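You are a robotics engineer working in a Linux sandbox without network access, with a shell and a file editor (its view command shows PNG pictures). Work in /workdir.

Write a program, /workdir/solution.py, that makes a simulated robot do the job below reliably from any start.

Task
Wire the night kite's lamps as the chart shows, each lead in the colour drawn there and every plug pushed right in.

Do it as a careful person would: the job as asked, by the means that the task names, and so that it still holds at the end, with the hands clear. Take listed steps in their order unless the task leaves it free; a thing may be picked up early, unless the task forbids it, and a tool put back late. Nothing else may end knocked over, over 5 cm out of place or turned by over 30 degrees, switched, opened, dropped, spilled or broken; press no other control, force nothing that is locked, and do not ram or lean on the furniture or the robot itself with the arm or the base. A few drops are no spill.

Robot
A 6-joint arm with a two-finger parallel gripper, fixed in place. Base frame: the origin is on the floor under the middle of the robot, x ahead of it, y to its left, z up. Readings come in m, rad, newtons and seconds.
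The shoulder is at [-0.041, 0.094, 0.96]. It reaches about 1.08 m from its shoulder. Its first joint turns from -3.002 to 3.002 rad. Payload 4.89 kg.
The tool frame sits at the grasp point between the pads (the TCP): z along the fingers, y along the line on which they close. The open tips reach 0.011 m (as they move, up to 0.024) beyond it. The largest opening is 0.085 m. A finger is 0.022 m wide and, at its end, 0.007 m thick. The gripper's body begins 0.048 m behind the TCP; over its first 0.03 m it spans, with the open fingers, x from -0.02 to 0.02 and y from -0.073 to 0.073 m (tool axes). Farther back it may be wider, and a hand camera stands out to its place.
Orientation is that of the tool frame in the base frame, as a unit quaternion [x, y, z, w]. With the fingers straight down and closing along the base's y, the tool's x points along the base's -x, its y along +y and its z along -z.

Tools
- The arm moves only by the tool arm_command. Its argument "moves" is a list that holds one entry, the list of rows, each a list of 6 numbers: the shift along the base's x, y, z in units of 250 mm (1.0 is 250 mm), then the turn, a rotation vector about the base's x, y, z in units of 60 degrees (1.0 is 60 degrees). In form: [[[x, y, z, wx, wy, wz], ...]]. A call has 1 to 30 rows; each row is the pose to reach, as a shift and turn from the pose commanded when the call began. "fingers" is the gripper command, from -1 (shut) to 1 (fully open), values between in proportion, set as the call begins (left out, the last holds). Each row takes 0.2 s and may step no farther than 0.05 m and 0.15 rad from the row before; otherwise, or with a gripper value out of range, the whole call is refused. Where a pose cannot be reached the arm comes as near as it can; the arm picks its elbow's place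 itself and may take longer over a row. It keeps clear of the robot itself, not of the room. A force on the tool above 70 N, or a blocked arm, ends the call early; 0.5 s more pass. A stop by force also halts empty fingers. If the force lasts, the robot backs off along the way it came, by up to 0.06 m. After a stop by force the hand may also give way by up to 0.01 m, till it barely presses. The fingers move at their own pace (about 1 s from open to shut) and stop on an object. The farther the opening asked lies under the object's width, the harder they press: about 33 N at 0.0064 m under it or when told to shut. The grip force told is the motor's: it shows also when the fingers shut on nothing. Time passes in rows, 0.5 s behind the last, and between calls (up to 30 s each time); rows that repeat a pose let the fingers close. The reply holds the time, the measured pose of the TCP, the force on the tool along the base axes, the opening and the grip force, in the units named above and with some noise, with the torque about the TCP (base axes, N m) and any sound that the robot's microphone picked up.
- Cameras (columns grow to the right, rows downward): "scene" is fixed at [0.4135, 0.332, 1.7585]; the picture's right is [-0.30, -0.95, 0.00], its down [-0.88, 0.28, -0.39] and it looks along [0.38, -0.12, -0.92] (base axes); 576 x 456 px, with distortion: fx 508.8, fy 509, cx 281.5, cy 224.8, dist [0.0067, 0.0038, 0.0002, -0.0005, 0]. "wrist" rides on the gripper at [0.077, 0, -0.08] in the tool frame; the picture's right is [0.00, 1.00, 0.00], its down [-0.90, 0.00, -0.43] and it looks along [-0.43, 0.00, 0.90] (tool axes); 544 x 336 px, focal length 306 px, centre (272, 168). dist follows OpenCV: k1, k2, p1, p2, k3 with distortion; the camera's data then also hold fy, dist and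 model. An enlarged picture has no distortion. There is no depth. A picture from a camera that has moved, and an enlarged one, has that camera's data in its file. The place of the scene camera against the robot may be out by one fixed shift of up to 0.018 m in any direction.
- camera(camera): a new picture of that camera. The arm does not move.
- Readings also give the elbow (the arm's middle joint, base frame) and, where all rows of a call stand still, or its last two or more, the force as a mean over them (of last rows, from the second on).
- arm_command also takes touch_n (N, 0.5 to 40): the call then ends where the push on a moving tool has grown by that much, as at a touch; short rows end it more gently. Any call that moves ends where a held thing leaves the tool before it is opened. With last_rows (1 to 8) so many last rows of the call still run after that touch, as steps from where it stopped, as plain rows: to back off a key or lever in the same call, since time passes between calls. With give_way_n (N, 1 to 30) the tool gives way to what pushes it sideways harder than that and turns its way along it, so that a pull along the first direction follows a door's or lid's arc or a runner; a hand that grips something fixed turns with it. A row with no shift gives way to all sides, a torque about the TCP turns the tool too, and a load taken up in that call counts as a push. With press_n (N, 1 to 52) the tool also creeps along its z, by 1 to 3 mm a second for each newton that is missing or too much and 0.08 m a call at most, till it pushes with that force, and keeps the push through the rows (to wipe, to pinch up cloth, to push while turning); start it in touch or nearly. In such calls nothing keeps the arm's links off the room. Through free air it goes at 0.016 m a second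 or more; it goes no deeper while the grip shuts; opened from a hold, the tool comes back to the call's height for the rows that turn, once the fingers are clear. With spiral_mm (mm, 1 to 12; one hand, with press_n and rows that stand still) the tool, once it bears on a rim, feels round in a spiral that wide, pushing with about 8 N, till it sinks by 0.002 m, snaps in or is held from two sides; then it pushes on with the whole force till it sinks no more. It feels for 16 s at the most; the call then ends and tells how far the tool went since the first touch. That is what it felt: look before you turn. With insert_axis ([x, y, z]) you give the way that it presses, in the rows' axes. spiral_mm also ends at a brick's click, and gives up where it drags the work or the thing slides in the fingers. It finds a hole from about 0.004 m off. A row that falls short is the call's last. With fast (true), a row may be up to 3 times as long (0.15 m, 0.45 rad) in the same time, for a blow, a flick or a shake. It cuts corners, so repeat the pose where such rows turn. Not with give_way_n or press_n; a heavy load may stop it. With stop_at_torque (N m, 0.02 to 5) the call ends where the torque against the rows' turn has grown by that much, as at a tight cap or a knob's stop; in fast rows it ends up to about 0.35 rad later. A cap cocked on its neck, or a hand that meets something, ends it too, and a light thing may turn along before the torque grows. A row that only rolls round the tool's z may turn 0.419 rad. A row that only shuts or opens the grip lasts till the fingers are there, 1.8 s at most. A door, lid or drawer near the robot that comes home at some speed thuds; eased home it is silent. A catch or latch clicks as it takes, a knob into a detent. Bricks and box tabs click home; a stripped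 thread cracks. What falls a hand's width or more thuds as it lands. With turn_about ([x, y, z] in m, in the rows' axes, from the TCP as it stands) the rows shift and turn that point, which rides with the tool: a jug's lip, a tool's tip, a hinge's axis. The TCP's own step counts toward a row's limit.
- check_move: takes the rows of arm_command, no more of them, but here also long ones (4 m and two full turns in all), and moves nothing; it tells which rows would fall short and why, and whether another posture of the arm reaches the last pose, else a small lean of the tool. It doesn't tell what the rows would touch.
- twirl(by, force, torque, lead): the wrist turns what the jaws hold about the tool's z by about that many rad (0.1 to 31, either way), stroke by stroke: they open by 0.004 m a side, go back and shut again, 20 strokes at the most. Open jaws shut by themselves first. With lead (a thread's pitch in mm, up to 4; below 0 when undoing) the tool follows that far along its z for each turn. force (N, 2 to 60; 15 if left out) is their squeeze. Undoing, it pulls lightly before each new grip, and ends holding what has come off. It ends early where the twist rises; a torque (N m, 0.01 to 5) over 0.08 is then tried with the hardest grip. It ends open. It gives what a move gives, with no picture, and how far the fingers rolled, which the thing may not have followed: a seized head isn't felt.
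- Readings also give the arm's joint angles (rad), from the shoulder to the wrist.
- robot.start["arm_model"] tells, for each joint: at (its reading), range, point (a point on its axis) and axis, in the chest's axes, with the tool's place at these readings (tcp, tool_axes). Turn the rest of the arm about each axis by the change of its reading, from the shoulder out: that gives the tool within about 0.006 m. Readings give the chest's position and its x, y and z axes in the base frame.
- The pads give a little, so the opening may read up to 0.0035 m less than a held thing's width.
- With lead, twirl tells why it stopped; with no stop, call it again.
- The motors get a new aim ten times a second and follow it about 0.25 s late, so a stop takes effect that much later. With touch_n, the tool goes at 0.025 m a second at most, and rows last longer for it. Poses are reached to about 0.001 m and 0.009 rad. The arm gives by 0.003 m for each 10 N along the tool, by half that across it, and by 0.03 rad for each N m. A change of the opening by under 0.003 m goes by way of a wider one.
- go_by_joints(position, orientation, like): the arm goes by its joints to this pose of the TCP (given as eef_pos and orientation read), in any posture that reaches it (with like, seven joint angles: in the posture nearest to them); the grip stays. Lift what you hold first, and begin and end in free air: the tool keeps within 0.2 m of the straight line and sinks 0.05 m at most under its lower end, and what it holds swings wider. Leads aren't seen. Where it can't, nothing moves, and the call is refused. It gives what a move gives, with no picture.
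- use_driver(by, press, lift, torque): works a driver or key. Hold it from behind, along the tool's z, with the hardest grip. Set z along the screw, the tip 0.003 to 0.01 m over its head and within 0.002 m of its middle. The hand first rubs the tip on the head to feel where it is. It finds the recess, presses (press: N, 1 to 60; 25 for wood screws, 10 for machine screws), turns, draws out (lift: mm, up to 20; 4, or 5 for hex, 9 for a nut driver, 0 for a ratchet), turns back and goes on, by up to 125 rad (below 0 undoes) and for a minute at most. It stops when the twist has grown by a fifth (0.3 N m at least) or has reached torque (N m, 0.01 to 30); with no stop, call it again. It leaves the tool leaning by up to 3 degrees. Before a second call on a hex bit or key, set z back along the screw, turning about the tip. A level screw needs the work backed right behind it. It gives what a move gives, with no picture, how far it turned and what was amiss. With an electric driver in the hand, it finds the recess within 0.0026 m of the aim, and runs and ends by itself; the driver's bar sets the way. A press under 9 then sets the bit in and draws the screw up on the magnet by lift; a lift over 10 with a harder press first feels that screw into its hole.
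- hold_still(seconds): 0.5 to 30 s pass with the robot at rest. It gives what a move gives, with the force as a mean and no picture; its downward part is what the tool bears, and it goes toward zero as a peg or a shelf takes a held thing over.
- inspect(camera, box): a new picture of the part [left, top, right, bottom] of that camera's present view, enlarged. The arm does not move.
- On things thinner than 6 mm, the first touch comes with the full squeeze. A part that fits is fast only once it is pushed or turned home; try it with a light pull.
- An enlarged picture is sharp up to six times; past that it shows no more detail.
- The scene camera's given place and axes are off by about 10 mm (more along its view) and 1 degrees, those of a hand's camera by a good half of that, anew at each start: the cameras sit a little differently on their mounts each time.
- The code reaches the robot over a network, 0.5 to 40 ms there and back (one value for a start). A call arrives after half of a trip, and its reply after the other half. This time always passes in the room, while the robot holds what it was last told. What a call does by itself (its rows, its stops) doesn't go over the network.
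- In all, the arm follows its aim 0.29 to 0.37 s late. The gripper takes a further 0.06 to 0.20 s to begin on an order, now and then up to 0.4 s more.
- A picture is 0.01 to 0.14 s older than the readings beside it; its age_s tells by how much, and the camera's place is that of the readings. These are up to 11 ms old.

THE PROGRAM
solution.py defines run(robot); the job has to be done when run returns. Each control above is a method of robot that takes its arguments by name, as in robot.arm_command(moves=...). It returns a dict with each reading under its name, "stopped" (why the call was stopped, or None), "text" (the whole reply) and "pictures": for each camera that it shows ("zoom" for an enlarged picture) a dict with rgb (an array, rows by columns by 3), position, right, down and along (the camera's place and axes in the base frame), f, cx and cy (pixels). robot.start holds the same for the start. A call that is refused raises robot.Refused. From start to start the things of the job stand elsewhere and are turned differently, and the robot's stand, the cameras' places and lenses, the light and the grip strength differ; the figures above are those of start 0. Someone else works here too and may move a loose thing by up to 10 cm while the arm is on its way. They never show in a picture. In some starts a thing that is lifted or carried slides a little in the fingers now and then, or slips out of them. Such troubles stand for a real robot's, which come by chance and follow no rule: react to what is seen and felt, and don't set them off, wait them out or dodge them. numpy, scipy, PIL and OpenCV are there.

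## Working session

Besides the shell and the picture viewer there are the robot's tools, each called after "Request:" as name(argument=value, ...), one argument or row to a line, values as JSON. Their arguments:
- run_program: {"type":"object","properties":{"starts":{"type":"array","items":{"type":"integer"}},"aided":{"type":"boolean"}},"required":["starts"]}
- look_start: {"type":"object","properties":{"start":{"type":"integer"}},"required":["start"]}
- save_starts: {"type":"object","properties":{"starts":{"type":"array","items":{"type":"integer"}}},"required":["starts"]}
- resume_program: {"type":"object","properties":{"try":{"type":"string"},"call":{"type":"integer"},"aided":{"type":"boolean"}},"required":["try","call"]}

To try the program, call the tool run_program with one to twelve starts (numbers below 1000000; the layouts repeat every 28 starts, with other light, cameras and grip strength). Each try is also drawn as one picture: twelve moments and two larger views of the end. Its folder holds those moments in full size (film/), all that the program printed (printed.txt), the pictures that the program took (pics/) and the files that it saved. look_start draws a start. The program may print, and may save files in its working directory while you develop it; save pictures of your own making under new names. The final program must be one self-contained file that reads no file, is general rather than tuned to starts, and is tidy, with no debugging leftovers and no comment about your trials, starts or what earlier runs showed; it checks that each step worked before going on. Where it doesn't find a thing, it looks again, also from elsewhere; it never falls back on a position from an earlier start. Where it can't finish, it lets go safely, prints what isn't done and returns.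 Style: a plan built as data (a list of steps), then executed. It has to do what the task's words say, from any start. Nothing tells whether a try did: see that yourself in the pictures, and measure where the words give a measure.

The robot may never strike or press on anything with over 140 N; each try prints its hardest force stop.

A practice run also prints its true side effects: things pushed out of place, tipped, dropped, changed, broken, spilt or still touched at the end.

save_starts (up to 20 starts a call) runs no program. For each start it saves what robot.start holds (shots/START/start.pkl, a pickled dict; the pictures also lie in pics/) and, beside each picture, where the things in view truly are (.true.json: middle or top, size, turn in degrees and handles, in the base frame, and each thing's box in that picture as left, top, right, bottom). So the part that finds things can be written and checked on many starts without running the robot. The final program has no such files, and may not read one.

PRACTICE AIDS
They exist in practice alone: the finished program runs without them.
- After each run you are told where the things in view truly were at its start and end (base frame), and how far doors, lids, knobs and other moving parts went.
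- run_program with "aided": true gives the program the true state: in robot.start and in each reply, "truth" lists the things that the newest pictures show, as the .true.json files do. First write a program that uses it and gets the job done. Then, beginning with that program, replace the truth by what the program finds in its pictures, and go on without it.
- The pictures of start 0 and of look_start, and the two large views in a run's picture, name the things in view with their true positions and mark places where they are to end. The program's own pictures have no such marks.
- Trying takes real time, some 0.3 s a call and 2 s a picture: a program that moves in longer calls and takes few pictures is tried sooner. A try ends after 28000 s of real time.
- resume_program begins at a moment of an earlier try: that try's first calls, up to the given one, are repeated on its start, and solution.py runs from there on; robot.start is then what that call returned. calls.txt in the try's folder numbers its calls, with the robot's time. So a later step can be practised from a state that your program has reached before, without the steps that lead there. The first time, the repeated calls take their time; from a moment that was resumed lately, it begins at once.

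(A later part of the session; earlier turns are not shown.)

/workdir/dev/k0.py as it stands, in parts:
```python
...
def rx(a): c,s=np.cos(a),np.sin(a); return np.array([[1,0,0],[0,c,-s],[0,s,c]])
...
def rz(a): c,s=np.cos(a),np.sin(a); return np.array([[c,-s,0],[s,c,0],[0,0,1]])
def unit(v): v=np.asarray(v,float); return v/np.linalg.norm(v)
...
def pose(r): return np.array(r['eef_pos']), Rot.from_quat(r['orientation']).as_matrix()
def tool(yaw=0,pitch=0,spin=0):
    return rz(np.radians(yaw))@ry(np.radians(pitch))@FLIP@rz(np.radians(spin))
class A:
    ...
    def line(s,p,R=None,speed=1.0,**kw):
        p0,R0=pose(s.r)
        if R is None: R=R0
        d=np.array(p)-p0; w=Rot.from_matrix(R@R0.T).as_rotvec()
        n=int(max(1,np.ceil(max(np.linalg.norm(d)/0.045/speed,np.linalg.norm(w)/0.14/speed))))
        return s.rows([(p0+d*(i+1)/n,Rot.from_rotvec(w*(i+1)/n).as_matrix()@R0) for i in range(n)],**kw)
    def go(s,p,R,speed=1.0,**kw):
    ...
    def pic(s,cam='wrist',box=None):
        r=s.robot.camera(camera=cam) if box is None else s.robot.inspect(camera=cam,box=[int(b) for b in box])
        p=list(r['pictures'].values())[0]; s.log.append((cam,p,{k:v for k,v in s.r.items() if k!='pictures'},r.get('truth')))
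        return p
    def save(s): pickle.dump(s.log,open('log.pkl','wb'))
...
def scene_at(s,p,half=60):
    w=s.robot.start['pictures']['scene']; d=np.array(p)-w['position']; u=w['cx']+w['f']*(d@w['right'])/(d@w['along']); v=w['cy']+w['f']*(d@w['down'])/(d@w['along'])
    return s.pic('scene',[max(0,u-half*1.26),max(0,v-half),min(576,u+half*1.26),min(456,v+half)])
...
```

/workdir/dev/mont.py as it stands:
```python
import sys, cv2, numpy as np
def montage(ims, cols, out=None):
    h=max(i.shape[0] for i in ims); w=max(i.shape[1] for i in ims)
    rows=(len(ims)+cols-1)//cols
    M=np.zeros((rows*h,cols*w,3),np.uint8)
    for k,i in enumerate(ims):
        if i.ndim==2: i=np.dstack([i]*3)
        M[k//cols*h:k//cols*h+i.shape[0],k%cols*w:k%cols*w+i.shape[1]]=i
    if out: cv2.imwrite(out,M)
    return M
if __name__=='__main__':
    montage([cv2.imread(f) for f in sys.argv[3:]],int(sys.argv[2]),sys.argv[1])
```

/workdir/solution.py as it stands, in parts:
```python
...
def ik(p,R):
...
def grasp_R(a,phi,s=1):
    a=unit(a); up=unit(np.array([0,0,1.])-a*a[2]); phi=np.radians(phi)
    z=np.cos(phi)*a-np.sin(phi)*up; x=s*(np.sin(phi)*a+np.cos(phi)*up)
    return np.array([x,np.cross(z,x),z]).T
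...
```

View /workdir/v/a.png

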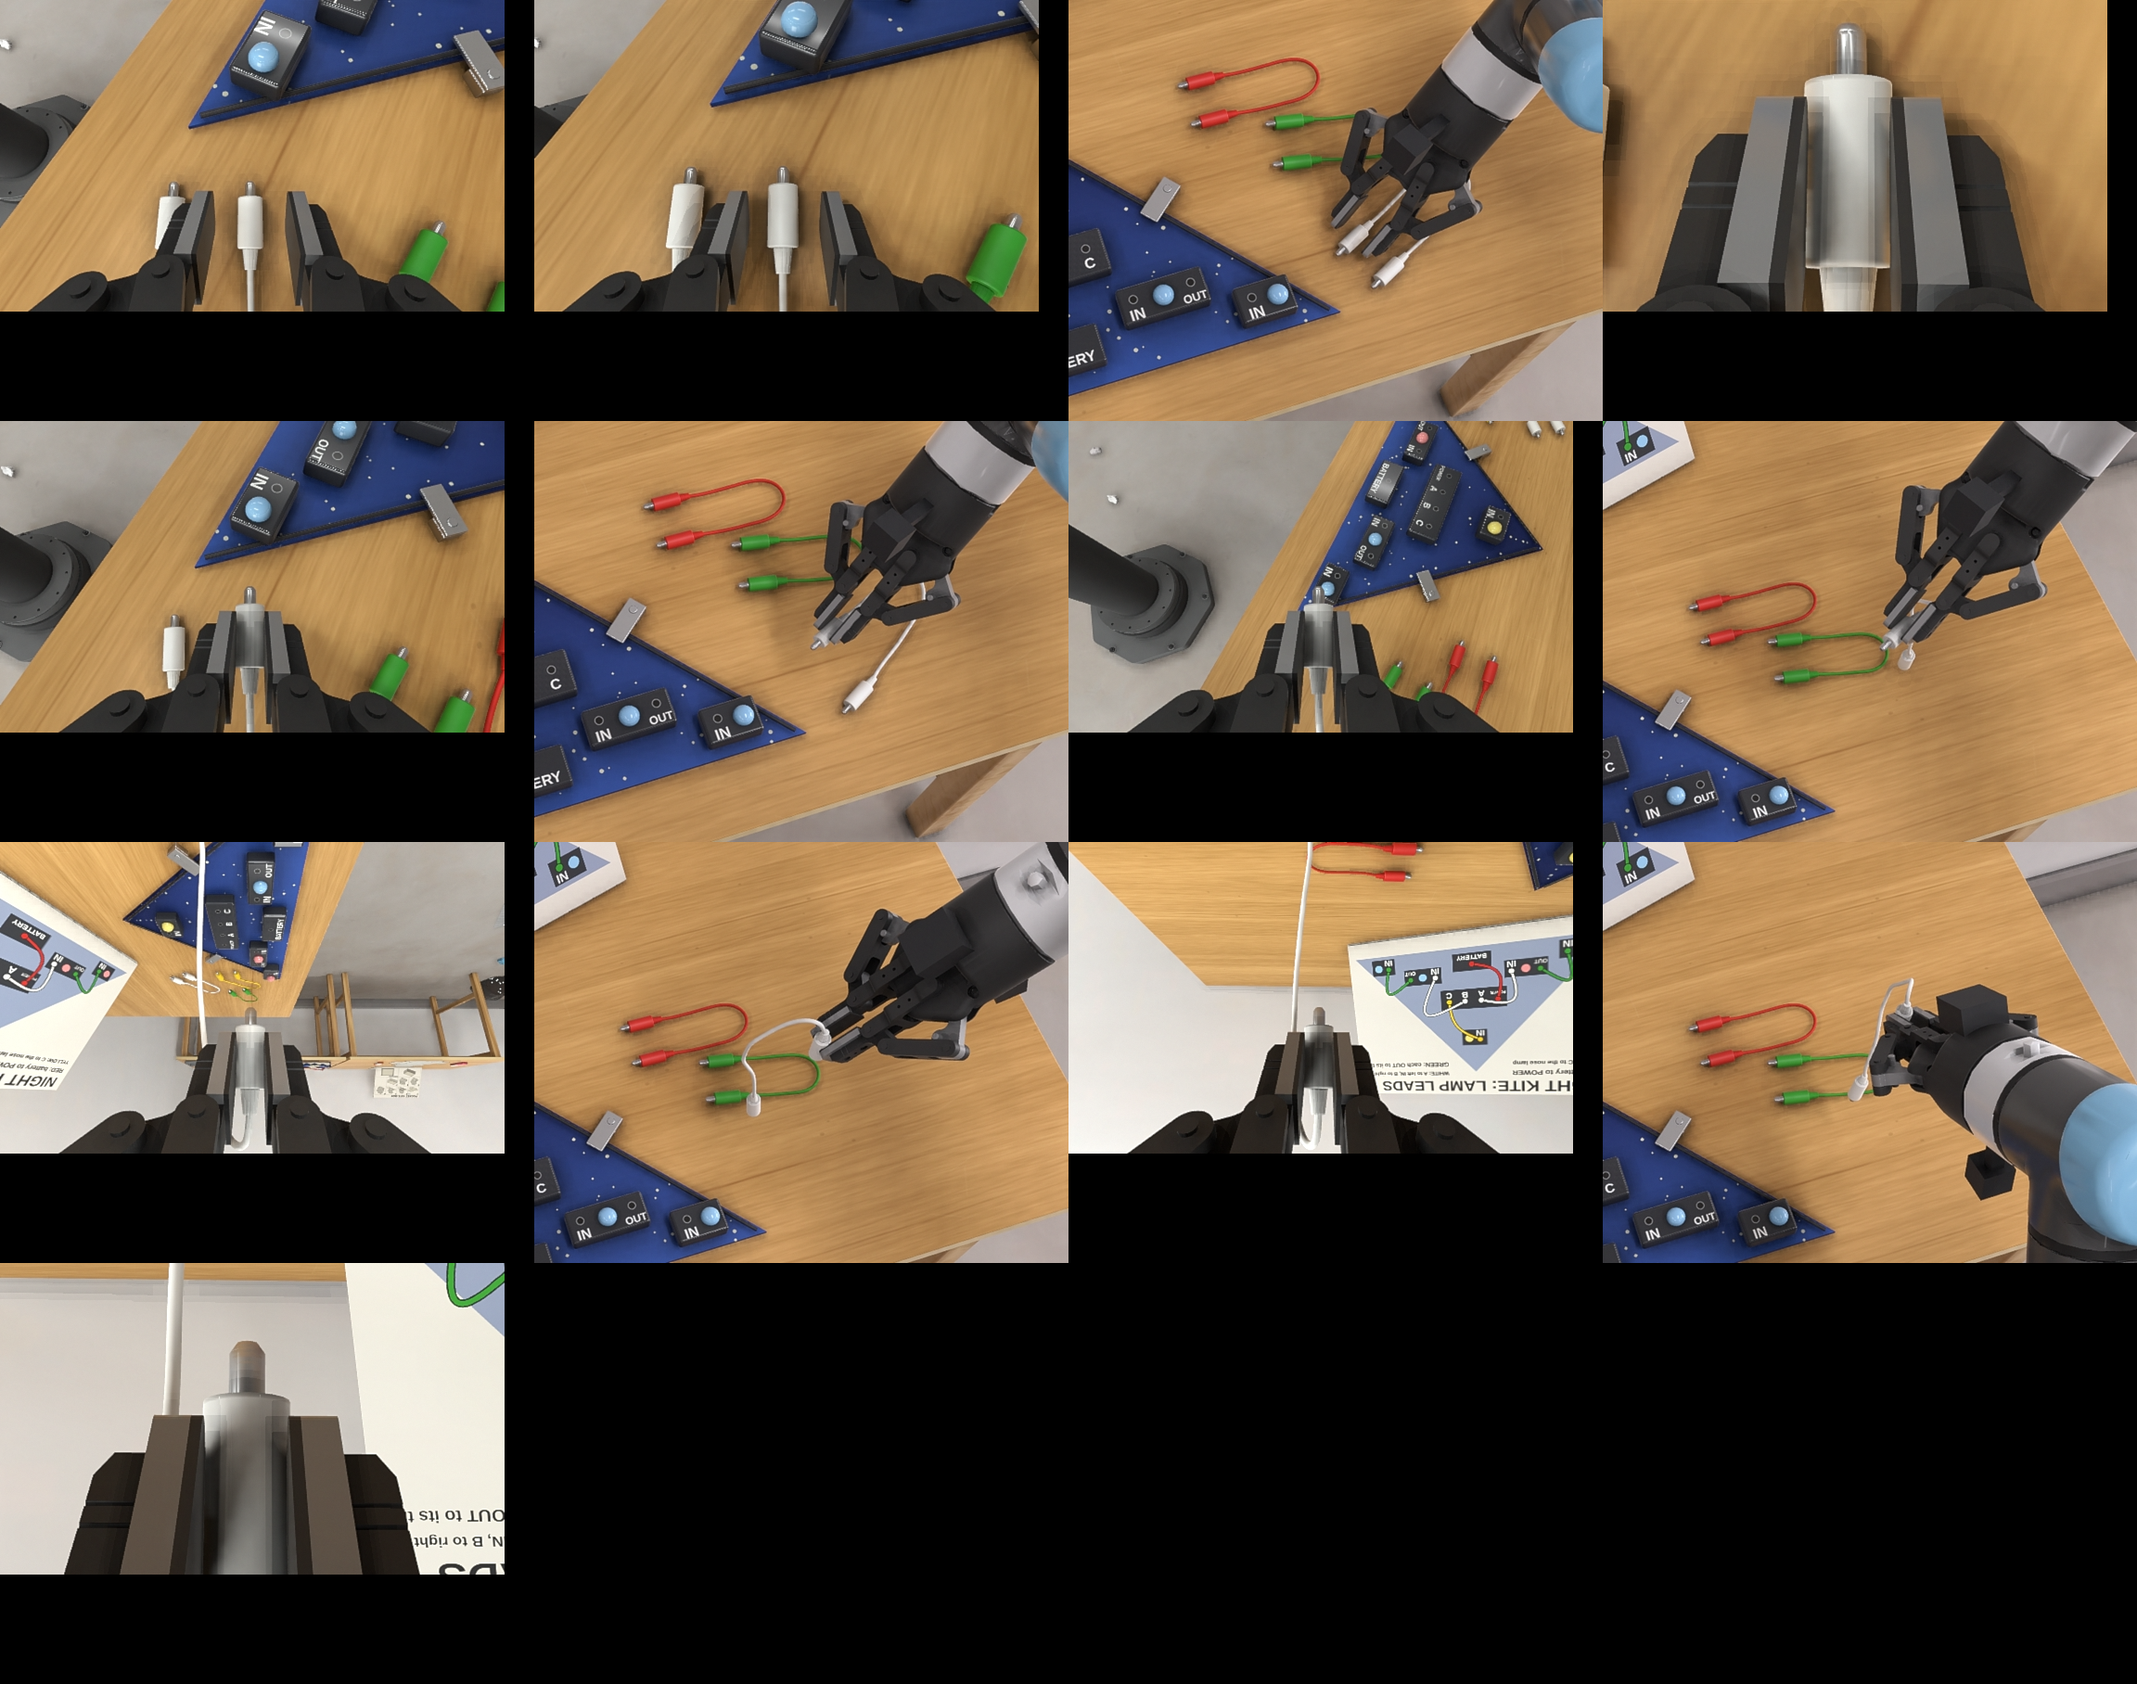

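View /workdir/runs/006_start0/film.png

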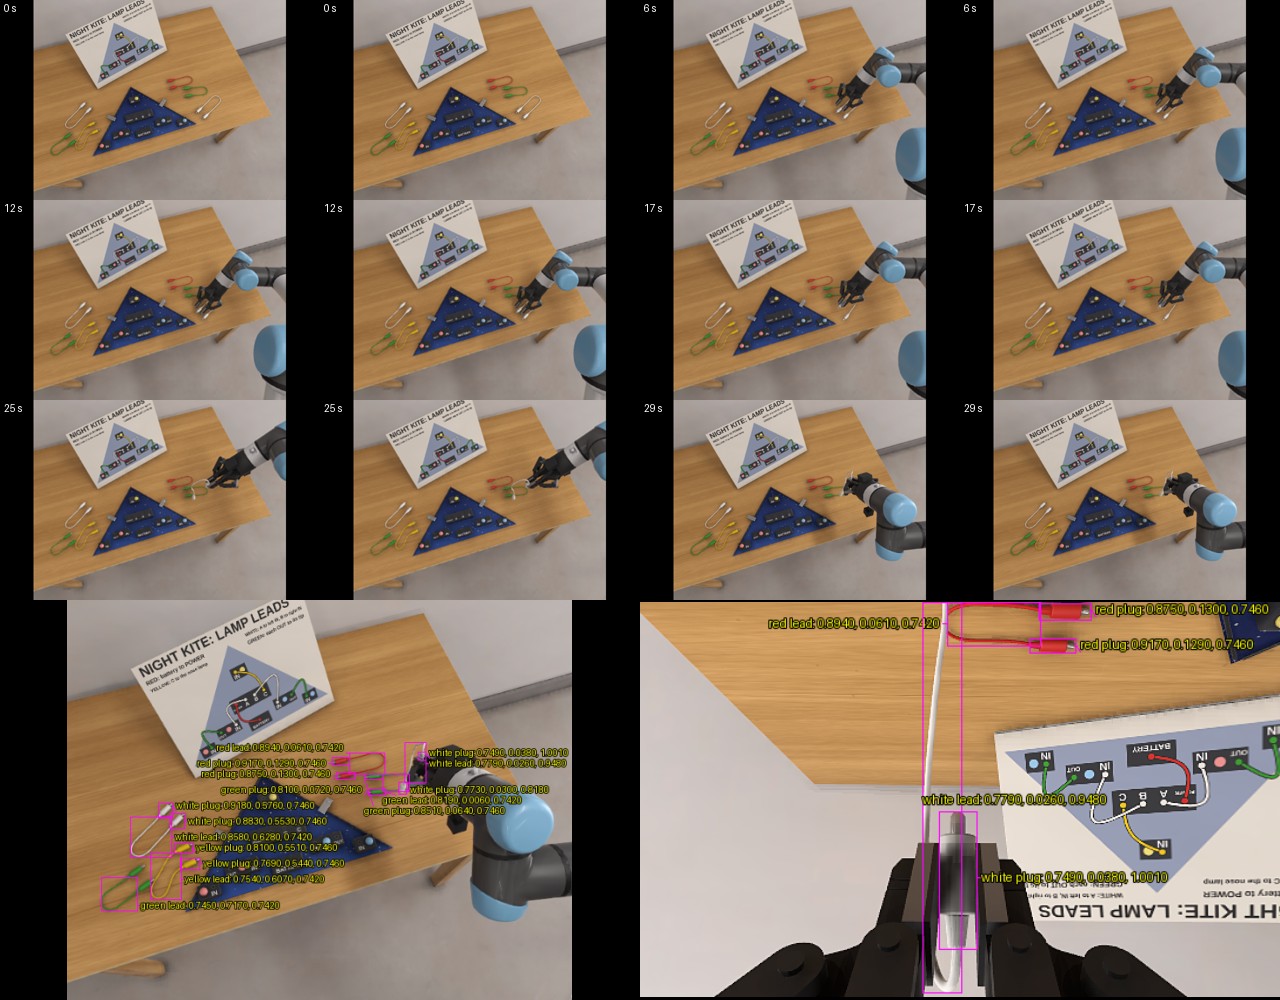

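```bash
cd /workdir
cat >> dev/k0.py <<'E'
class B(A):
    def __init__(s,robot): A.__init__(s,robot); s.cmd=pose(s.r)
    def rows(s,poses,hold=1,**kw):
        poses=list(poses)+[poses[-1]]*hold
        while poses:
            p0,R0=s.cmd
            part,poses=poses[:30],poses[30:]
            rows=[[float(x) for x in np.r_[(p-p0)/0.25,Rot.from_matrix(R@R0.T).as_rotvec()/np.radians(60)]] for p,R in part]
            s.r=s.robot.arm_command(moves=[rows],**kw)
            p0,R0=s.cmd=part[-1]
            p1,R1=pose(s.r)
            if s.r['stopped'] or 'press_n' in kw: s.cmd=p1,R1
            print('go',p0,len(rows),kw,'err',np.round((p1-p0)*1000,1),'%.3f'%np.linalg.norm(Rot.from_matrix(R1@R0.T).as_rotvec()),'F',s.r['contact_force'],s.r['wrist_torque'],'w',s.r['gripper_width'],s.r['grip_force'],{k:v for k,v in s.r.items() if k not in ('stopped','text','time','eef_pos','orientation','contact_force','wrist_torque','gripper_width','grip_force','joint angles','elbow',"joints allow a turn about the tool's z of",'chest position','chest axes','truth','pictures')})
            if s.r['stopped']: break
        return s.r
    def grip(s,w): return s.rows([s.cmd],hold=0,fingers=float(np.clip(w/0.0425-1,-1,1)))
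E
cat dev/k0.py > solution.py; cat >> solution.py <<'E'
def run(robot):
    a=B(robot)
    S=np.array([0.7239,0.256,0.7625]); R=tool(0,-45)
    p=S+[-0.0195,0,0.0144+0.013]
    a.go([0.78,0.15,0.99],R); a.go([0.75,0.2,0.89],R,speed=0.4); a.go(p+[0,0,0.04],R,speed=0.4)
    a.go(p+[0,0,0.014],R); a.pic(); a.pic('wrist',[182,150,362,262])
    for h in [12,11,10,9,8,7,6,5,4,3,2,1,0,-1,-2,-3,-4]:
        a.rows([(p+[0,0,h/1000],R)],hold=2)
        if a.r['contact_force'][2]>25: break
    a.pic('wrist',[182,150,362,262]); a.pic()
    for h in [0,1,2,3,4]:
        a.rows([(p+[0,0,h/1000],R)],hold=2)
    for h in [2,0,-2,-4]:
        a.rows([(p+[0,0,h/1000],R)],hold=2)
    a.rows([(p,R)])
    a.grip(0.024)
    a.line(p-0.06*R[:,2],R); a.pic()
    a.go([0.6,0.0,1.0],tool(0,0)); a.scene_at(S,70); a.pic()
    w=robot.start['pictures']['scene']
    y=-unit(np.array([0.62,0.2,1.05])-w['position']); z=unit(np.cross(y,[1,0,0]))
    if z[1]<0: z=-z
    for sp in (0,90):
        R=np.array([np.cross(y,z),y,z]).T
        R=rx(np.radians(-25))@R@rz(np.radians(sp))
        a.go([0.62,0.25,1.05],R); a.scene_at(np.array([0.62,0.25,1.05])-0.07*R[:,2],100)
    a.save()
E
```

```text
(no output)
```

Request:
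resume_program(
  try="runs/006_start0",
  call=24,
  aided=true,
)

```text
start 0: the program crashed; ended at 76 s after 39 calls; force stops 0; side effects: none; picture: runs/007_start0/film.png
truly, at the start (base frame, m): red lead middle [0.894, 0.061, 0.742]; red plug middle [0.875, 0.13, 0.746], turned 138.0 degrees; red plug middle [0.917, 0.129, 0.746], turned 75.0 degrees; yellow lead middle [0.754, 0.607, 0.742]; yellow plug middle [0.769, 0.544, 0.746], turned 19.0 degrees; yellow plug middle [0.81, 0.551, 0.746], turned -178.0 degrees; white lead middle [0.739, -0.027, 0.742]; white plug middle [0.686, 0.032, 0.746], turned -169.0 degrees; white plug middle [0.724, 0.05, 0.746], turned 67.0 degrees; white lead middle [0.858, 0.628, 0.742]; white plug middle [0.883, 0.553, 0.746], turned 73.0 degrees; white plug middle [0.918, 0.576, 0.746], turned -162.0 degrees; green lead middle [0.819, 0.006, 0.742]; green plug middle [0.81, 0.072, 0.746], turned 150.0 degrees; green plug middle [0.851, 0.064, 0.746], turned 14.0 degrees; green lead middle [0.745, 0.717, 0.742]
truly, at the end (base frame, m): red lead middle [0.894, 0.061, 0.742]; red plug middle [0.875, 0.13, 0.746], turned 138.0 degrees; red plug middle [0.917, 0.129, 0.746], turned 75.0 degrees; yellow lead middle [0.754, 0.607, 0.742]; yellow plug middle [0.769, 0.544, 0.746], turned 19.0 degrees; yellow plug middle [0.81, 0.551, 0.746], turned -178.0 degrees; white lead middle [0.774, 0.195, 0.769]; white plug middle [0.782, 0.078, 0.747], turned 178.0 degrees; white plug middle [0.724, 0.256, 0.778], turned 0.0 degrees; white lead middle [0.858, 0.628, 0.742]; white plug middle [0.883, 0.553, 0.746], turned 73.0 degrees; white plug middle [0.918, 0.576, 0.746], turned -162.0 degrees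; green lead middle [0.819, 0.006, 0.742]; green plug middle [0.81, 0.072, 0.746], turned 149.0 degrees; green plug middle [0.851, 0.064, 0.746], turned 14.0 degrees; green lead middle [0.745, 0.717, 0.742]
go [0.7044 0.256  0.7899] 3 {} err [ 0.7  0.  -0.4] 0.006 F [-2.1, 0.4, 0.0] [0.07, 0.05, 0.01] w 0.0128 33.0 {'mean force': [-2.08, 1.56, 0.79]}
go [0.7044 0.256  0.7909] 3 {} err [ 0.9  0.  -1.3] 0.010 F [-2.5, 3.1, -4.2] [0.02, 0.14, 0.06] w 0.0128 32.4 {'mean force': [-2.3, 1.53, -3.04]}
go [0.7044 0.256  0.7919] 3 {} err [ 0.9  0.2 -1.5] 0.009 F [-2.6, 0.4, -6.6] [0.02, 0.2, 0.0] w 0.0128 32.6 {'mean force': [-1.13, 0.18, -7.09]}
go [0.7044 0.256  0.7929] 3 {} err [ 0.9  0.2 -2.3] 0.009 F [-1.7, 0.6, -7.2] [0.0, 0.18, -0.02] w 0.0128 32.6 {'mean force': [-1.96, 0.51, -7.2]}
go [0.7044 0.256  0.7939] 3 {} err [ 0.8  0.1 -1.8] 0.009 F [-1.1, -0.2, -6.4] [-0.01, 0.19, -0.06] w 0.0128 32.7 {'mean force': [-1.95, 0.15, -7.31]}
go [0.7044 0.256  0.7919] 3 {} err [0.7 0.1 0.2] 0.006 F [-3.3, -0.1, -3.3] [-0.02, 0.2, 0.01] w 0.0128 32.9 {'mean force': [-2.6, -0.19, -3.97]}
go [0.7044 0.256  0.7899] 3 {} err [0.6 0.1 2.1] 0.002 F [-3.0, -1.3, -0.4] [0.03, 0.16, 0.02] w 0.0128 33.0 {'mean force': [-3.29, -0.45, -0.27]}
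go [0.7044 0.256  0.7879] 3 {} err [0.6 0.2 4. ] 0.004 F [-4.0, -0.9, 2.9] [0.0, 0.04, -0.01] w 0.0128 32.4 {'mean force': [-3.53, -0.88, 3.11]}
go [0.7044 0.256  0.7859] 3 {} err [0.6 0.  5.3] 0.007 F [-4.4, -0.8, 6.9] [-0.03, 0.01, -0.03] w 0.0128 32.6 {'mean force': [-3.67, -1.0, 6.95]}
go [0.7044 0.256  0.7899] 2 {} err [0.8 0.  1.4] 0.003 F [-0.3, 0.5, 2.6] [-0.03, -0.03, -0.01] w 0.0128 32.7 {}
go [0.7044 0.256  0.7899] 1 {'fingers': -0.43529411764705883} err [ 0.9  0.2 -0.6] 0.003 F [0.1, 0.0, -0.3] [-0.01, -0.01, -0.02] w 0.0244 0.1 {'mean force': [-0.49, -0.26, 0.58]}
go [0.662  0.256  0.8323] 3 {} err [ 1.4  1.  -0.7] 0.003 F [0.5, 0.0, 0.3] [-0.02, -0.02, 0.0] w 0.0244 0.1 {}
go [0.6 0.  1. ] 8 {} err [-1.1 -0.4  0.5] 0.002 F [0.3, -0.8, -1.0] [0.02, 0.02, 0.0] w 0.0244 0.0 {}
Traceback (most recent call last):
  File "solution.py", line 119, in run
    a.go([0.6,0.0,1.0],tool(0,0)); a.scene_at(S,70); a.pic()
                                   ~~~~~~~~~~^^^^^^
  File "solution.py", line 83, in scene_at
    w=s.robot.start['pictures']['scene']; d=np.array(p)-w['position']; u=w['cx']+w['f']*(d@w['right'])/(d@w['along']); v=w['cy']+w['f']*(d@w['down'])/(d@w['along'])
      ~~~~~~~~~~~~~~~~~~~~~~~~~^^^^^^^^^
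KeyError: 'scene'
```

```bash
cd /workdir; head -22 runs/007_start0/printed.txt | cut -c1-220; P=runs/007_start0/pics; ls $P/*.png | tail -8; python3 dev/mont.py v/a.png 3 $(ls $P/*.png | tail -5) runs/007_start0/film/11*
```

```text
go [0.78 0.15 0.99] 4 {} err [2.  1.8 0.3] 0.003 F [-0.1, -0.5, 0.8] [-0.03, 0.01, 0.01] w 0.0128 33.4 {}
go [0.75 0.2  0.89] 8 {} err [1.3 0.7 0.2] 0.003 F [0.0, 0.3, 0.5] [0.0, -0.02, -0.01] w 0.0128 32.4 {}
go [0.7044 0.256  0.8299] 7 {} err [ 1.4 -0.8 -0.2] 0.003 F [-0.3, 0.3, 0.2] [0.0, 0.01, 0.0] w 0.0128 33.2 {}
go [0.7044 0.256  0.8039] 2 {} err [ 1.8 -0.1  0.3] 0.003 F [0.1, 0.2, 0.0] [0.01, 0.01, 0.02] w 0.0128 32.8 {}
go [0.7044 0.256  0.8019] 3 {} err [ 1.7 -0.4  0.2] 0.003 F [-0.4, 0.7, -0.4] [0.02, -0.02, -0.02] w 0.0128 33.4 {'mean force': [0.11, -0.13, -0.06]}
go [0.7044 0.256  0.8009] 3 {} err [ 1.8 -0.2  0.1] 0.003 F [0.1, 0.2, 0.0] [0.0, 0.01, 0.03] w 0.0128 32.3 {'mean force': [-0.04, 0.2, -0.37]}
go [0.7044 0.256  0.7999] 3 {} err [ 0.6 -0.2  0.1] 0.005 F [0.5, 0.1, -0.1] [0.03, 0.03, -0.03] w 0.0128 32.8 {'mean force': [0.02, 0.01, -0.08]}
go [0.7044 0.256  0.7989] 3 {} err [0.9 0.1 0. ] 0.005 F [-0.2, 0.2, 0.6] [0.02, 0.01, -0.02] w 0.0128 32.6 {'mean force': [0.17, 0.28, 0.26]}
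go [0.7044 0.256  0.7979] 3 {} err [0.8 0.  0.2] 0.005 F [-1.2, 0.3, 1.2] [0.04, 0.06, 0.03] w 0.0128 33.0 {'mean force': [-0.48, 0.74, 0.5]}
go [0.7044 0.256  0.7969] 3 {} err [ 0.6 -0.3  0.9] 0.003 F [0.3, 2.9, 2.4] [0.07, -0.04, 0.03] w 0.0128 33.1 {'mean force': [0.61, 2.57, 1.59]}
go [0.7044 0.256  0.7959] 3 {} err [0.6 0.  0.5] 0.002 F [0.5, 0.7, 2.4] [0.01, -0.05, -0.02] w 0.0128 32.7 {'mean force': [0.44, 1.22, 2.36]}
go [0.7044 0.256  0.7949] 3 {} err [ 0.6 -0.2  1.4] 0.003 F [2.0, 2.7, 1.8] [0.09, -0.13, 0.07] w 0.0128 32.7 {'mean force': [1.31, 2.64, 2.66]}
go [0.7044 0.256  0.7939] 3 {} err [0.6 0.1 2. ] 0.003 F [0.8, 1.8, 3.8] [0.07, -0.11, 0.0] w 0.0128 32.6 {'mean force': [0.35, 1.03, 3.63]}
go [0.7044 0.256  0.7929] 3 {} err [ 0.5 -0.1  1.9] 0.004 F [1.7, 3.0, 4.9] [0.1, -0.12, 0.04] w 0.0128 32.9 {'mean force': [0.5, 2.77, 4.55]}
go [0.7044 0.256  0.7919] 3 {} err [0.5 0.  2.6] 0.004 F [-0.1, -0.1, 4.6] [0.03, -0.08, 0.02] w 0.0128 32.9 {'mean force': [-0.2, 0.77, 5.46]}
go [0.7044 0.256  0.7909] 3 {} err [ 0.4 -0.1  3.4] 0.006 F [0.4, 2.2, 6.2] [0.11, -0.13, 0.05] w 0.0128 33.0 {'mean force': [0.72, 2.7, 6.04]}
go [0.7044 0.256  0.7899] 3 {} err [0.3 0.  4.1] 0.005 F [-1.2, 0.6, 8.0] [0.01, -0.13, 0.0] w 0.0128 32.5 {'mean force': [-0.64, 0.69, 6.87]}
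go [0.7044 0.256  0.7889] 3 {} err [ 0.2 -0.3  4.3] 0.010 F [-0.2, 1.9, 8.2] [0.12, -0.21, 0.05] w 0.0128 32.8 {'mean force': [0.24, 2.37, 8.39]}
go [0.7044 0.256  0.7879] 3 {} err [ 0.2 -0.1  5. ] 0.010 F [-0.8, 0.7, 9.9] [0.0, -0.17, 0.02] w 0.0128 32.6 {'mean force': [-0.68, 0.41, 9.37]}
go [0.7044 0.256  0.7869] 3 {} err [0.4 0.  3.3] 0.006 F [-0.2, -0.1, 7.5] [0.05, -0.11, -0.03] w 0.0128 32.7 {'mean force': [-0.36, 0.43, 7.04], 'heard': 'snap'}
go [0.7044 0.256  0.7859] 3 {} err [0.5 0.  3.5] 0.002 F [-2.5, 0.0, 6.1] [0.03, -0.04, 0.01] w 0.0128 32.6 {'mean force': [-2.19, 0.38, 6.95]}
go [0.7044 0.256  0.7899] 3 {} err [ 0.7  0.  -0.4] 0.006 F [-2.1, 0.4, 0.0] [0.07, 0.05, 0.01] w 0.0128 33.0 {'mean force': [-2.08, 1.56, 0.79]}
runs/007_start0/pics/036_wrist.png
runs/007_start0/pics/037_zoom.png
runs/007_start0/pics/059_zoom.png
runs/007_start0/pics/060_wrist.png
runs/007_start0/pics/076_wrist.png
```

View /workdir/v/a.png

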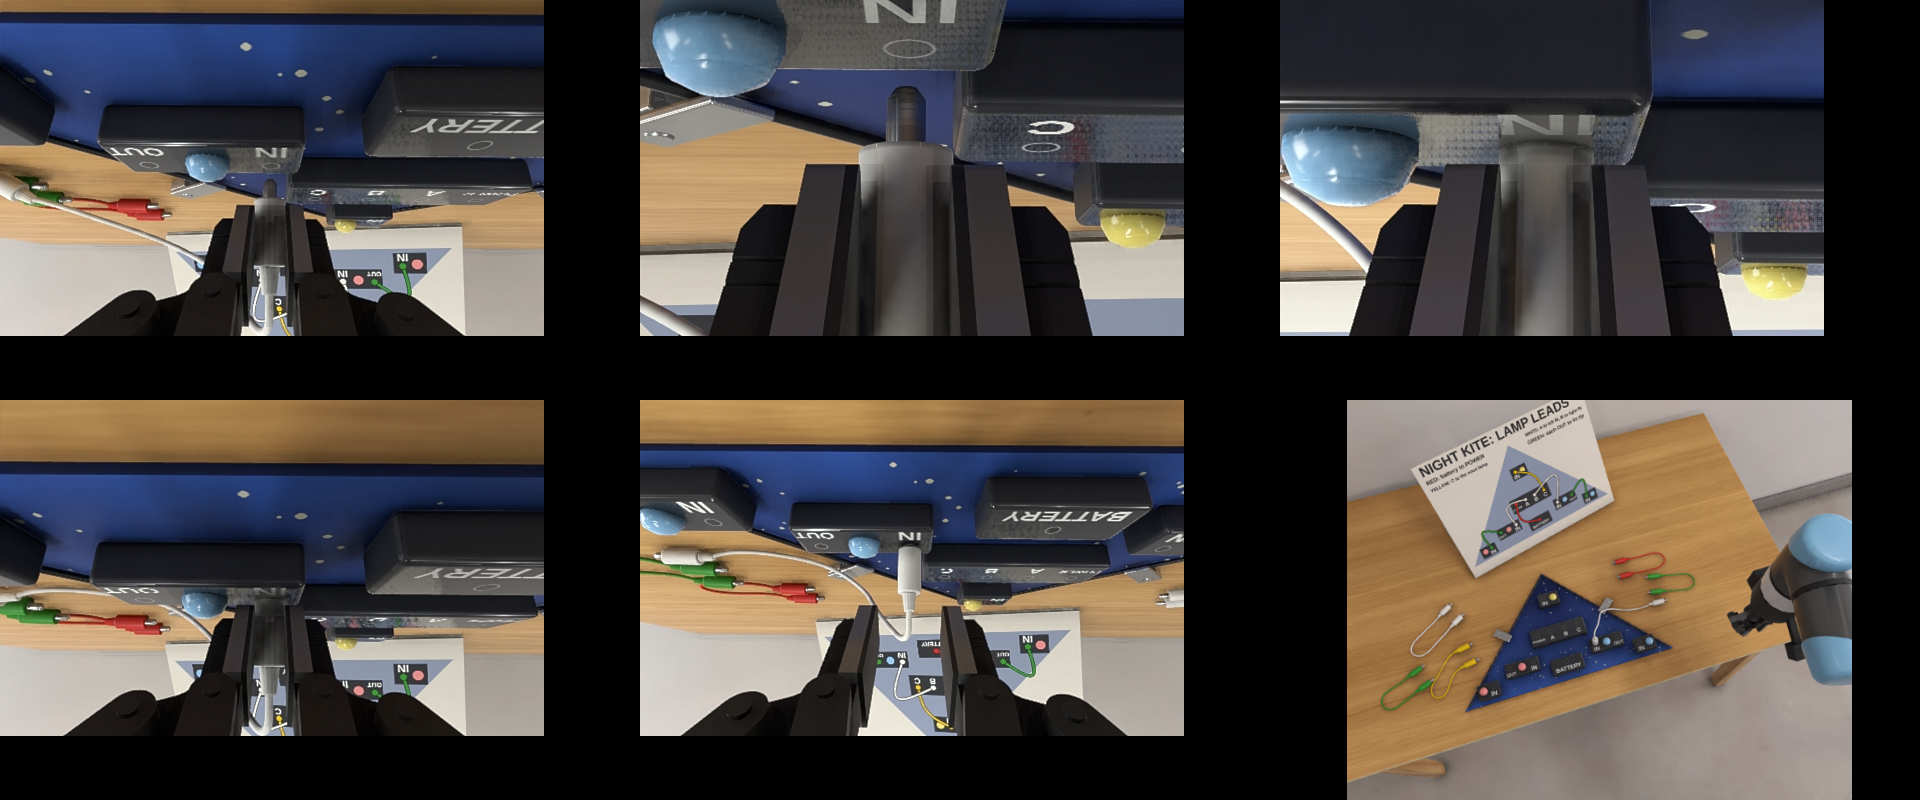

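```bash
cd /workdir
python3 - <<'E'
s=open('dev/k0.py').read()
s=s.replace("w=s.robot.start['pictures']['scene'];","s.sc=getattr(s,'sc',None) or s.robot.camera(camera='scene')['pictures']['scene']; w=s.sc;")
open('dev/k0.py','w').write(s)
E
cat dev/k0.py > solution.py; cat >> solution.py <<'E'
def plugs(r,col): return [t for t in r['truth'] if t['name']==col+' plug']
def push(a,S,R):
    p=S-R@(np.array([-1,0,1])*0.7071*0.0195+np.array([1,0,1])*0.7071*0.0269)
    a.go(p+[0,0,0.06],R,speed=0.5); a.go(p+[0,0,0.014],R); a.go(p+[0,0,0.012],R)
    a.rows([(p+[0,0,h/1000],R) for h in range(10,-16,-2)],hold=0,touch_n=16)
    print(a.r['text']); print('depth',(pose(a.r)[0]-p)*1000)
    a.rows([(a.cmd[0]+[0,0,0.001],R)])
    a.grip(0.024)
    a.line(a.cmd[0]-0.06*R[:,2],R); a.pic()
def run(robot):
    a=B(robot)
    S=np.array([0.7239,0.256,0.7625]); R=tool(0,-45)
    a.go([0.78,0.15,0.99],R); a.go([0.76,0.19,0.89],R,speed=0.4); push(a,S,R)
    a.go([0.62,0.1,0.95],tool(0,0)); a.scene_at(S,70); a.pic()
    T=a.log[-1][3]; print([t for t in T if 'white' in t['name']])
    a.save()
E
```

```text
(no output)
```

Request:
resume_program(
  try="runs/006_start0",
  call=24,
  aided=true,
)

```text
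start 0: the program ran to its end; ended at 46 s after 14 calls; force stops 0; side effects: none; picture: runs/008_start0/film.png
truly, at the start (base frame, m): red lead middle [0.894, 0.061, 0.742]; red plug middle [0.875, 0.13, 0.746], turned 138.0 degrees; red plug middle [0.917, 0.129, 0.746], turned 75.0 degrees; yellow lead middle [0.754, 0.607, 0.742]; yellow plug middle [0.769, 0.544, 0.746], turned 19.0 degrees; yellow plug middle [0.81, 0.551, 0.746], turned -178.0 degrees; white lead middle [0.739, -0.027, 0.742]; white plug middle [0.686, 0.032, 0.746], turned -169.0 degrees; white plug middle [0.724, 0.05, 0.746], turned 67.0 degrees; white lead middle [0.858, 0.628, 0.742]; white plug middle [0.883, 0.553, 0.746], turned 73.0 degrees; white plug middle [0.918, 0.576, 0.746], turned -162.0 degrees; green lead middle [0.819, 0.006, 0.742]; green plug middle [0.81, 0.072, 0.746], turned 150.0 degrees; green plug middle [0.851, 0.064, 0.746], turned 14.0 degrees; green lead middle [0.745, 0.717, 0.742]
truly, at the end (base frame, m): red lead middle [0.894, 0.061, 0.742]; red plug middle [0.875, 0.13, 0.746], turned 138.0 degrees; red plug middle [0.917, 0.129, 0.746], turned 75.0 degrees; yellow lead middle [0.754, 0.607, 0.742]; yellow plug middle [0.769, 0.544, 0.746], turned 19.0 degrees; yellow plug middle [0.81, 0.551, 0.746], turned -178.0 degrees; white lead middle [0.789, 0.211, 0.774]; white plug middle [0.803, 0.102, 0.747], turned 176.0 degrees; white plug middle [0.725, 0.256, 0.775], turned 0.0 degrees; white lead middle [0.858, 0.628, 0.742]; white plug middle [0.883, 0.553, 0.746], turned 73.0 degrees; white plug middle [0.918, 0.576, 0.746], turned -162.0 degrees; green lead middle [0.819, 0.006, 0.742]; green plug middle [0.81,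 0.072, 0.746], turned 64.0 degrees; green plug middle [0.851, 0.064, 0.746], turned 16.0 degrees; green lead middle [0.745, 0.717, 0.742]
2] w 0.0128 32.8 {}
go [0.7044 0.256  0.8014] 2 {} err [ 2.2  0.5 -0.3] 0.003 F [-0.2, 0.2, -0.2] [-0.02, -0.03, 0.0] w 0.0128 32.6 {}
go [0.7044 0.256  0.7754] 13 {'touch_n': 16} err [ 0.6 -0.1 13.6] 0.011 F [1.2, 0.0, 1.6] [0.0, -0.07, 0.02] w 0.0128 32.8 {'heard': 'snap', 'stopped in row 12': "the force on the tool changed by as much as was asked; the commanded pose now lies on the row's line, as far along as the tool got"}
time: 39.6
eef_pos: [0.705, 0.2559, 0.789]
orientation: [0.0, 0.922, 0.0, 0.388]
contact_force: [1.2, 0.0, 1.6]
wrist_torque: [0.0, -0.07, 0.02]
gripper_width: 0.0128
grip_force: 32.8
joint angles: [0.244, 0.81, 0.0, 1.963, 3.553, 1.744, 0.173]
elbow: [0.3577, 0.0812, 1.2525]
joints allow a turn about the tool's z of: [2.793, -3.142]
chest position: [-0.0, -0.0001, 0.96]
chest axes: [[1.0, 0.0, 0.0], [0.0, 1.0, 0.0], [0.0, 0.0, 1.0]]
heard: snap
stopped in row 12: the force on the tool changed by as much as was asked; the commanded pose now lies on the row's line, as far along as the tool got
depth [ 0.5998 -0.1    -0.3997]
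go [0.705  0.2559 0.79  ] 2 {} err [ 0.8 -0.2 -0.6] 0.011 F [0.9, 0.2, 0.8] [-0.04, -0.15, 0.0] w 0.0128 33.0 {}
go [0.705  0.2559 0.79  ] 1 {'fingers': -0.43529411764705883} err [-0.2  0.3 -0.6] 0.011 F [0.1, 0.0, 0.8] [-0.01, -0.02, -0.01] w 0.0243 0.1 {'mean force': [0.65, -0.26, 0.15]}
go [0.6626 0.2559 0.8324] 3 {} err [ 0.  -0.4 -0.2] 0.011 F [1.1, 0.6, 0.2] [-0.02, -0.02, -0.04] w 0.0243 0.0 {}
go [0.62 0.1  0.95] 7 {} err [-0.2  1.3  0.2] 0.013 F [-0.1, -0.3, -0.2] [0.03, 0.0, -0.02] w 0.0243 0.0 {}
[{'name': 'white lead', 'centre': [0.789, 0.211, 0.774], 'corners': [[0.8, 0.241, 0.785], [0.726, 0.256, 0.796], [0.804, 0.123, 0.746], [0.804, 0.123, 0.746]], 'top_z': 0.812}, {'name': 'white plug', 'centre': [0.803, 0.102, 0.747], 'size': [0.013, 0.013, 0.046], 'yaw': 176.0, 'tilt': 90, 'foot_top_z': [0.738, 0.755]}, {'name': 'white plug', 'centre': [0.725, 0.256, 0.775], 'size': [0.013, 0.013, 0.046], 'yaw': 0.0, 'tilt': 2, 'foot_top_z': [0.752, 0.798]}, {'name': 'white lead', 'centre': [0.858, 0.628, 0.742], 'corners': [[0.847, 0.67, 0.742], [0.824, 0.655, 0.742], [0.871, 0.57, 0.746], [0.907, 0.593, 0.746]], 'top_z': 0.746}, {'name': 'white plug', 'centre': [0.883, 0.553, 0.746], 'size': [0.013, 0.013, 0.046], 'yaw': 73.0, 'tilt': 90, 'foot_top_z': [0.74, 0.753]}, {'name': 'white plug', 'centre': [0.918, 0.576, 0.746], 'size': [0.013, 0.013, 0.046], 'yaw': -162.0, 'tilt': 90, 'foot_top_z': [0.74, 0.753]}]
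```

```bash
cd /workdir; tail -3 runs/008_start0/calls.txt; python3 - <<'E'
s=open('solution.py').read()
s=s[:s.index('def run')]+'''
def run(robot):
    a=B(robot)
    a.scene_at([0.7,0.3,0.8]); w=a.sc
    P=np.array([0.66,0.22,1.10])
    y=unit(P-w['position']); z=unit(np.cross(y,[1,0.,0]))
    z=z if z[1]>0 else -z
    R0=np.array([np.cross(y,z),y,z]).T
    R0=rx(np.radians(-12))@R0
    for sp in (0,90):
        R=R0@rz(np.radians(sp)); print(ik(P+0.07*R[:,2],R))
        a.go(P+0.07*R[:,2],R); a.scene_at(P,85)
    a.go([0.7,0.1,0.95],tool(0,0))
    c=np.array([0.8035,0.1015,0.7465]); ax=unit([-0.05,-1,0])
    R=grasp_R(ax,45); corner=np.array([-0.011,0,0.0244])
    p=c-0.005*ax+[0,0,-0.0055]-R@corner
    a.go(p+[0,0,0.13],R,fingers=0.028/0.0425-1)
    a.go(p+[0,0,0.01],R); a.go(p,R,touch_n=4); a.pic(); a.scene_at(p,70)
    a.grip(0)
    a.go(p+[0,0.03,0.08],R)
    a.go([0.76,0.22,0.88],tool(-20,0)); a.scene_at(p,70)
    R=tool(0,-45)
    a.go([0.76,0.3,0.88],R); 
    push(a,np.array([0.781,0.3137,0.7625]),R)
    a.go([0.6,0.3,0.9],tool(0,-30));a.pic()
    a.go([0.62,0.0,0.95],tool(0,0)); a.scene_at([0.75,0.28,0.78],50)
    T=a.log[-1][3]; print([t for t in T if 'white lead' in t['name']])
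    a.save()
'''
open('solution.py','w').write(s)
E
```

```text
36 45.6 s camera
37 45.6 s inspect
38 45.6 s camera
```

Request:
resume_program(
  try="runs/008_start0",
  call=35,
  aided=true,
)

```text
start 0: the program ran to its end; ended at 95 s after 30 calls; force stops 0; side effects: none; picture: runs/009_start0/film.png
truly, at the start (base frame, m): red lead middle [0.894, 0.061, 0.742]; red plug middle [0.875, 0.13, 0.746], turned 138.0 degrees; red plug middle [0.917, 0.129, 0.746], turned 75.0 degrees; yellow lead middle [0.754, 0.607, 0.742]; yellow plug middle [0.769, 0.544, 0.746], turned 19.0 degrees; yellow plug middle [0.81, 0.551, 0.746], turned -178.0 degrees; white lead middle [0.739, -0.027, 0.742]; white plug middle [0.686, 0.032, 0.746], turned -169.0 degrees; white plug middle [0.724, 0.05, 0.746], turned 67.0 degrees; white lead middle [0.858, 0.628, 0.742]; white plug middle [0.883, 0.553, 0.746], turned 73.0 degrees; white plug middle [0.918, 0.576, 0.746], turned -162.0 degrees; green lead middle [0.819, 0.006, 0.742]; green plug middle [0.81, 0.072, 0.746], turned 150.0 degrees; green plug middle [0.851, 0.064, 0.746], turned 14.0 degrees; green lead middle [0.745, 0.717, 0.742]
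truly, at the end (base frame, m): red lead middle [0.894, 0.061, 0.742]; red plug middle [0.875, 0.13, 0.746], turned 138.0 degrees; red plug middle [0.917, 0.129, 0.746], turned 75.0 degrees; yellow lead middle [0.754, 0.607, 0.742]; yellow plug middle [0.769, 0.544, 0.746], turned 19.0 degrees; yellow plug middle [0.81, 0.551, 0.746], turned -178.0 degrees; white lead middle [0.789, 0.202, 0.772]; white plug middle [0.816, 0.088, 0.747], turned -175.0 degrees; white plug middle [0.724, 0.256, 0.775], turned 0.0 degrees; white lead middle [0.858, 0.628, 0.742]; white plug middle [0.883, 0.553, 0.746], turned 73.0 degrees; white plug middle [0.918, 0.576, 0.746], turned -162.0 degrees; green lead middle [0.818, 0.005, 0.742]; green plug middle [0.802, 0.072, 0.746], turned 164.0 degrees; green plug middle [0.851, 0.064, 0.747], turned 81.0 degrees; green lead middle [0.745, 0.717, 0.742]
0.003 F [-0.3, 0.6, -0.6] [0.0, -0.03, -0.01] w 0.0003 26.9 {}
go [0.76 0.22 0.88] 17 {} err [ 0.1 -0.8 -0.1] 0.003 F [-0.3, -0.1, 0.8] [-0.02, -0.02, 0.01] w 0.0003 27.0 {}
go [0.76 0.3  0.88] 8 {} err [-0.5  0.3 -0.8] 0.004 F [-0.2, 0.5, 0.1] [-0.01, 0.01, 0.0] w 0.0003 26.7 {}
go [0.7615 0.3137 0.8494] 3 {} err [-0.   0.7 -0.7] 0.006 F [-0.2, 0.0, 0.1] [-0.04, 0.01, 0.0] w 0.0003 26.6 {}
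go [0.7615 0.3137 0.8034] 3 {} err [-0.2  0.   0.4] 0.006 F [-0.2, 0.5, 0.5] [-0.01, -0.03, -0.01] w 0.0003 26.8 {}
go [0.7615 0.3137 0.8014] 2 {} err [-0.3  0.1  0.3] 0.003 F [-0.4, -0.8, 0.1] [-0.05, 0.03, 0.0] w 0.0003 26.3 {}
go [0.7615 0.3137 0.7754] 13 {'touch_n': 16} err [ 0.6  0.3 11.3] 0.009 F [0.4, 0.3, 0.5] [0.02, -0.02, -0.01] w 0.0003 26.7 {'stopped in row 13': "the force on the tool changed by as much as was asked; the commanded pose now lies on the row's line, as far along as the tool got"}
time: 87.0
eef_pos: [0.7621, 0.314, 0.7867]
orientation: [0.002, 0.923, -0.002, 0.386]
contact_force: [0.4, 0.3, 0.5]
wrist_torque: [0.02, -0.02, -0.01]
gripper_width: 0.0003
grip_force: 26.7
joint angles: [0.318, 0.895, 0.0, 1.717, 3.377, 1.799, 0.229]
elbow: [0.3728, 0.1097, 1.227]
joints allow a turn about the tool's z of: [2.793, -3.142]
chest position: [-0.0, -0.0001, 0.96]
chest axes: [[1.0, 0.0, 0.0], [0.0, 1.0, 0.0], [0.0, 0.0, 1.0]]
stopped in row 13: the force on the tool changed by as much as was asked; the commanded pose now lies on the row's line, as far along as the tool got
depth [ 0.5998  0.3    -2.6997]
go [0.7621 0.314  0.7877] 2 {} err [-0.5 -1.2 -1.2] 0.006 F [0.1, 0.6, 0.4] [0.01, 0.01, -0.02] w 0.0003 26.3 {}
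go [0.7621 0.314  0.7877] 1 {'fingers': -0.43529411764705883} err [-0.6 -1.  -0.9] 0.010 F [0.3, 0.5, 0.6] [0.01, 0.0, 0.0] w 0.0242 0.1 {'mean force': [0.12, 0.14, 0.3]}
go [0.7197 0.314  0.8301] 3 {} err [-0.9  0.2 -0.5] 0.010 F [0.3, -0.5, -0.3] [-0.01, -0.01, -0.02] w 0.0242 0.1 {}
go [0.6 0.3 0.9] 5 {} err [-1.2  0.2  0.1] 0.007 F [-0.7, 0.0, 0.0] [0.02, -0.01, -0.03] w 0.0242 0.0 {}
go [0.62 0.   0.95] 8 {} err [ 0.   0.1 -1.5] 0.010 F [0.5, 0.1, -0.5] [-0.03, 0.01, 0.03] w 0.0242 0.0 {}
[{'name': 'white lead', 'centre': [0.789, 0.202, 0.772], 'corners': [[0.729, 0.256, 0.807], [0.725, 0.256, 0.796], [0.814, 0.109, 0.746], [0.814, 0.109, 0.746]], 'top_z': 0.812}, {'name': 'white lead', 'centre': [0.858, 0.628, 0.742], 'corners': [[0.847, 0.67, 0.742], [0.824, 0.655, 0.742], [0.871, 0.57, 0.746], [0.907, 0.593, 0.746]], 'top_z': 0.746}]
```

```bash
cd /workdir; head -12 runs/009_start0/printed.txt | cut -c1-200; P=runs/009_start0/pics; ls $P/*.png | tail -10 | tr '\n' ' '; python3 dev/mont.py v/a.png 3 $(ls $P/*.png | tail -9 | head -6)
```

```text
[-0.1242  0.3321  1.6831  1.7127  0.3969  2.4618]
go [0.66   0.2851 1.0742] 24 {} err [ 1.4 -0.4  0.3] 0.005 F [0.3, 0.9, 0.5] [0.0, -0.02, 0.04] w 0.0245 0.1 {}
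[-0.1242  0.3321  1.6831  1.7127  0.3969 -2.2506]
go [0.6602 0.285  1.0742] 30 {} err [ 1.  -1.5 -0. ] 0.007 F [0.0, 0.3, 0.6] [0.0, -0.02, -0.01] w 0.0245 0.1 {}
go [0.66   0.2851 1.0742] 6 {} err [ 0.8 -1.3 -0.5] 0.003 F [-0.3, 0.3, 0.3] [0.0, 0.01, 0.0] w 0.0245 0.1 {}
go [0.7  0.1  0.95] 20 {} err [ 1.5 -1.8 -0.6] 0.007 F [0.2, 0.3, 0.6] [0.0, 0.01, -0.01] w 0.0245 0.0 {}
go [0.8042 0.116  0.896 ] 14 {'fingers': -0.3411764705882353} err [ 1.7 -0.8  0.6] 0.008 F [-0.4, 0.7, -0.2] [0.01, -0.01, 0.0] w 0.0286 0.1 {}
go [0.8042 0.116  0.776 ] 4 {} err [ 1.2 -0.5 -0.6] 0.008 F [0.2, 0.1, -0.1] [0.03, -0.03, 0.0] w 0.0286 0.0 {}
go [0.8042 0.116  0.766 ] 2 {'touch_n': 4} err [1.6 0.1 6.2] 0.007 F [-1.1, -0.2, 1.2] [0.01, -0.04, 0.02] w 0.0286 0.1 {'stopped in row 2': "the force on the tool changed by as much as was asked; the
go [0.8058 0.1161 0.7722] 1 {'fingers': -1.0} err [ 0.1  0.  -0.1] 0.000 F [-0.6, -0.4, -0.2] [0.01, 0.03, 0.02] w 0.0003 27.3 {'mean force': [0.21, 0.03, 0.39]}
go [0.8042 0.146  0.846 ] 3 {} err [-0.5  0.5 -0.3] 0.003 F [-0.3, 0.6, -0.6] [0.0, -0.03, -0.01] w 0.0003 26.9 {}
go [0.76 0.22 0.88] 17 {} err [ 0.1 -0.8 -0.1] 0.003 F [-0.3, -0.1, 0.8] [-0.02, -0.02, 0.01] w 0.0003 27.0 {}
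runs/009_start0/pics/046_scene.png runs/009_start0/pics/047_zoom.png runs/009_start0/pics/050_zoom.png runs/009_start0/pics/054_zoom.png runs/009_start0/pics/061_wrist.png runs/009_start0/pics/062_zoom.png runs/009_start0/pics/067_zoom.png runs/009_start0/pics/078_wrist.png runs/009_start0/pics/080_wrist.png runs/009_start0/pics/083_zoom.png 
```

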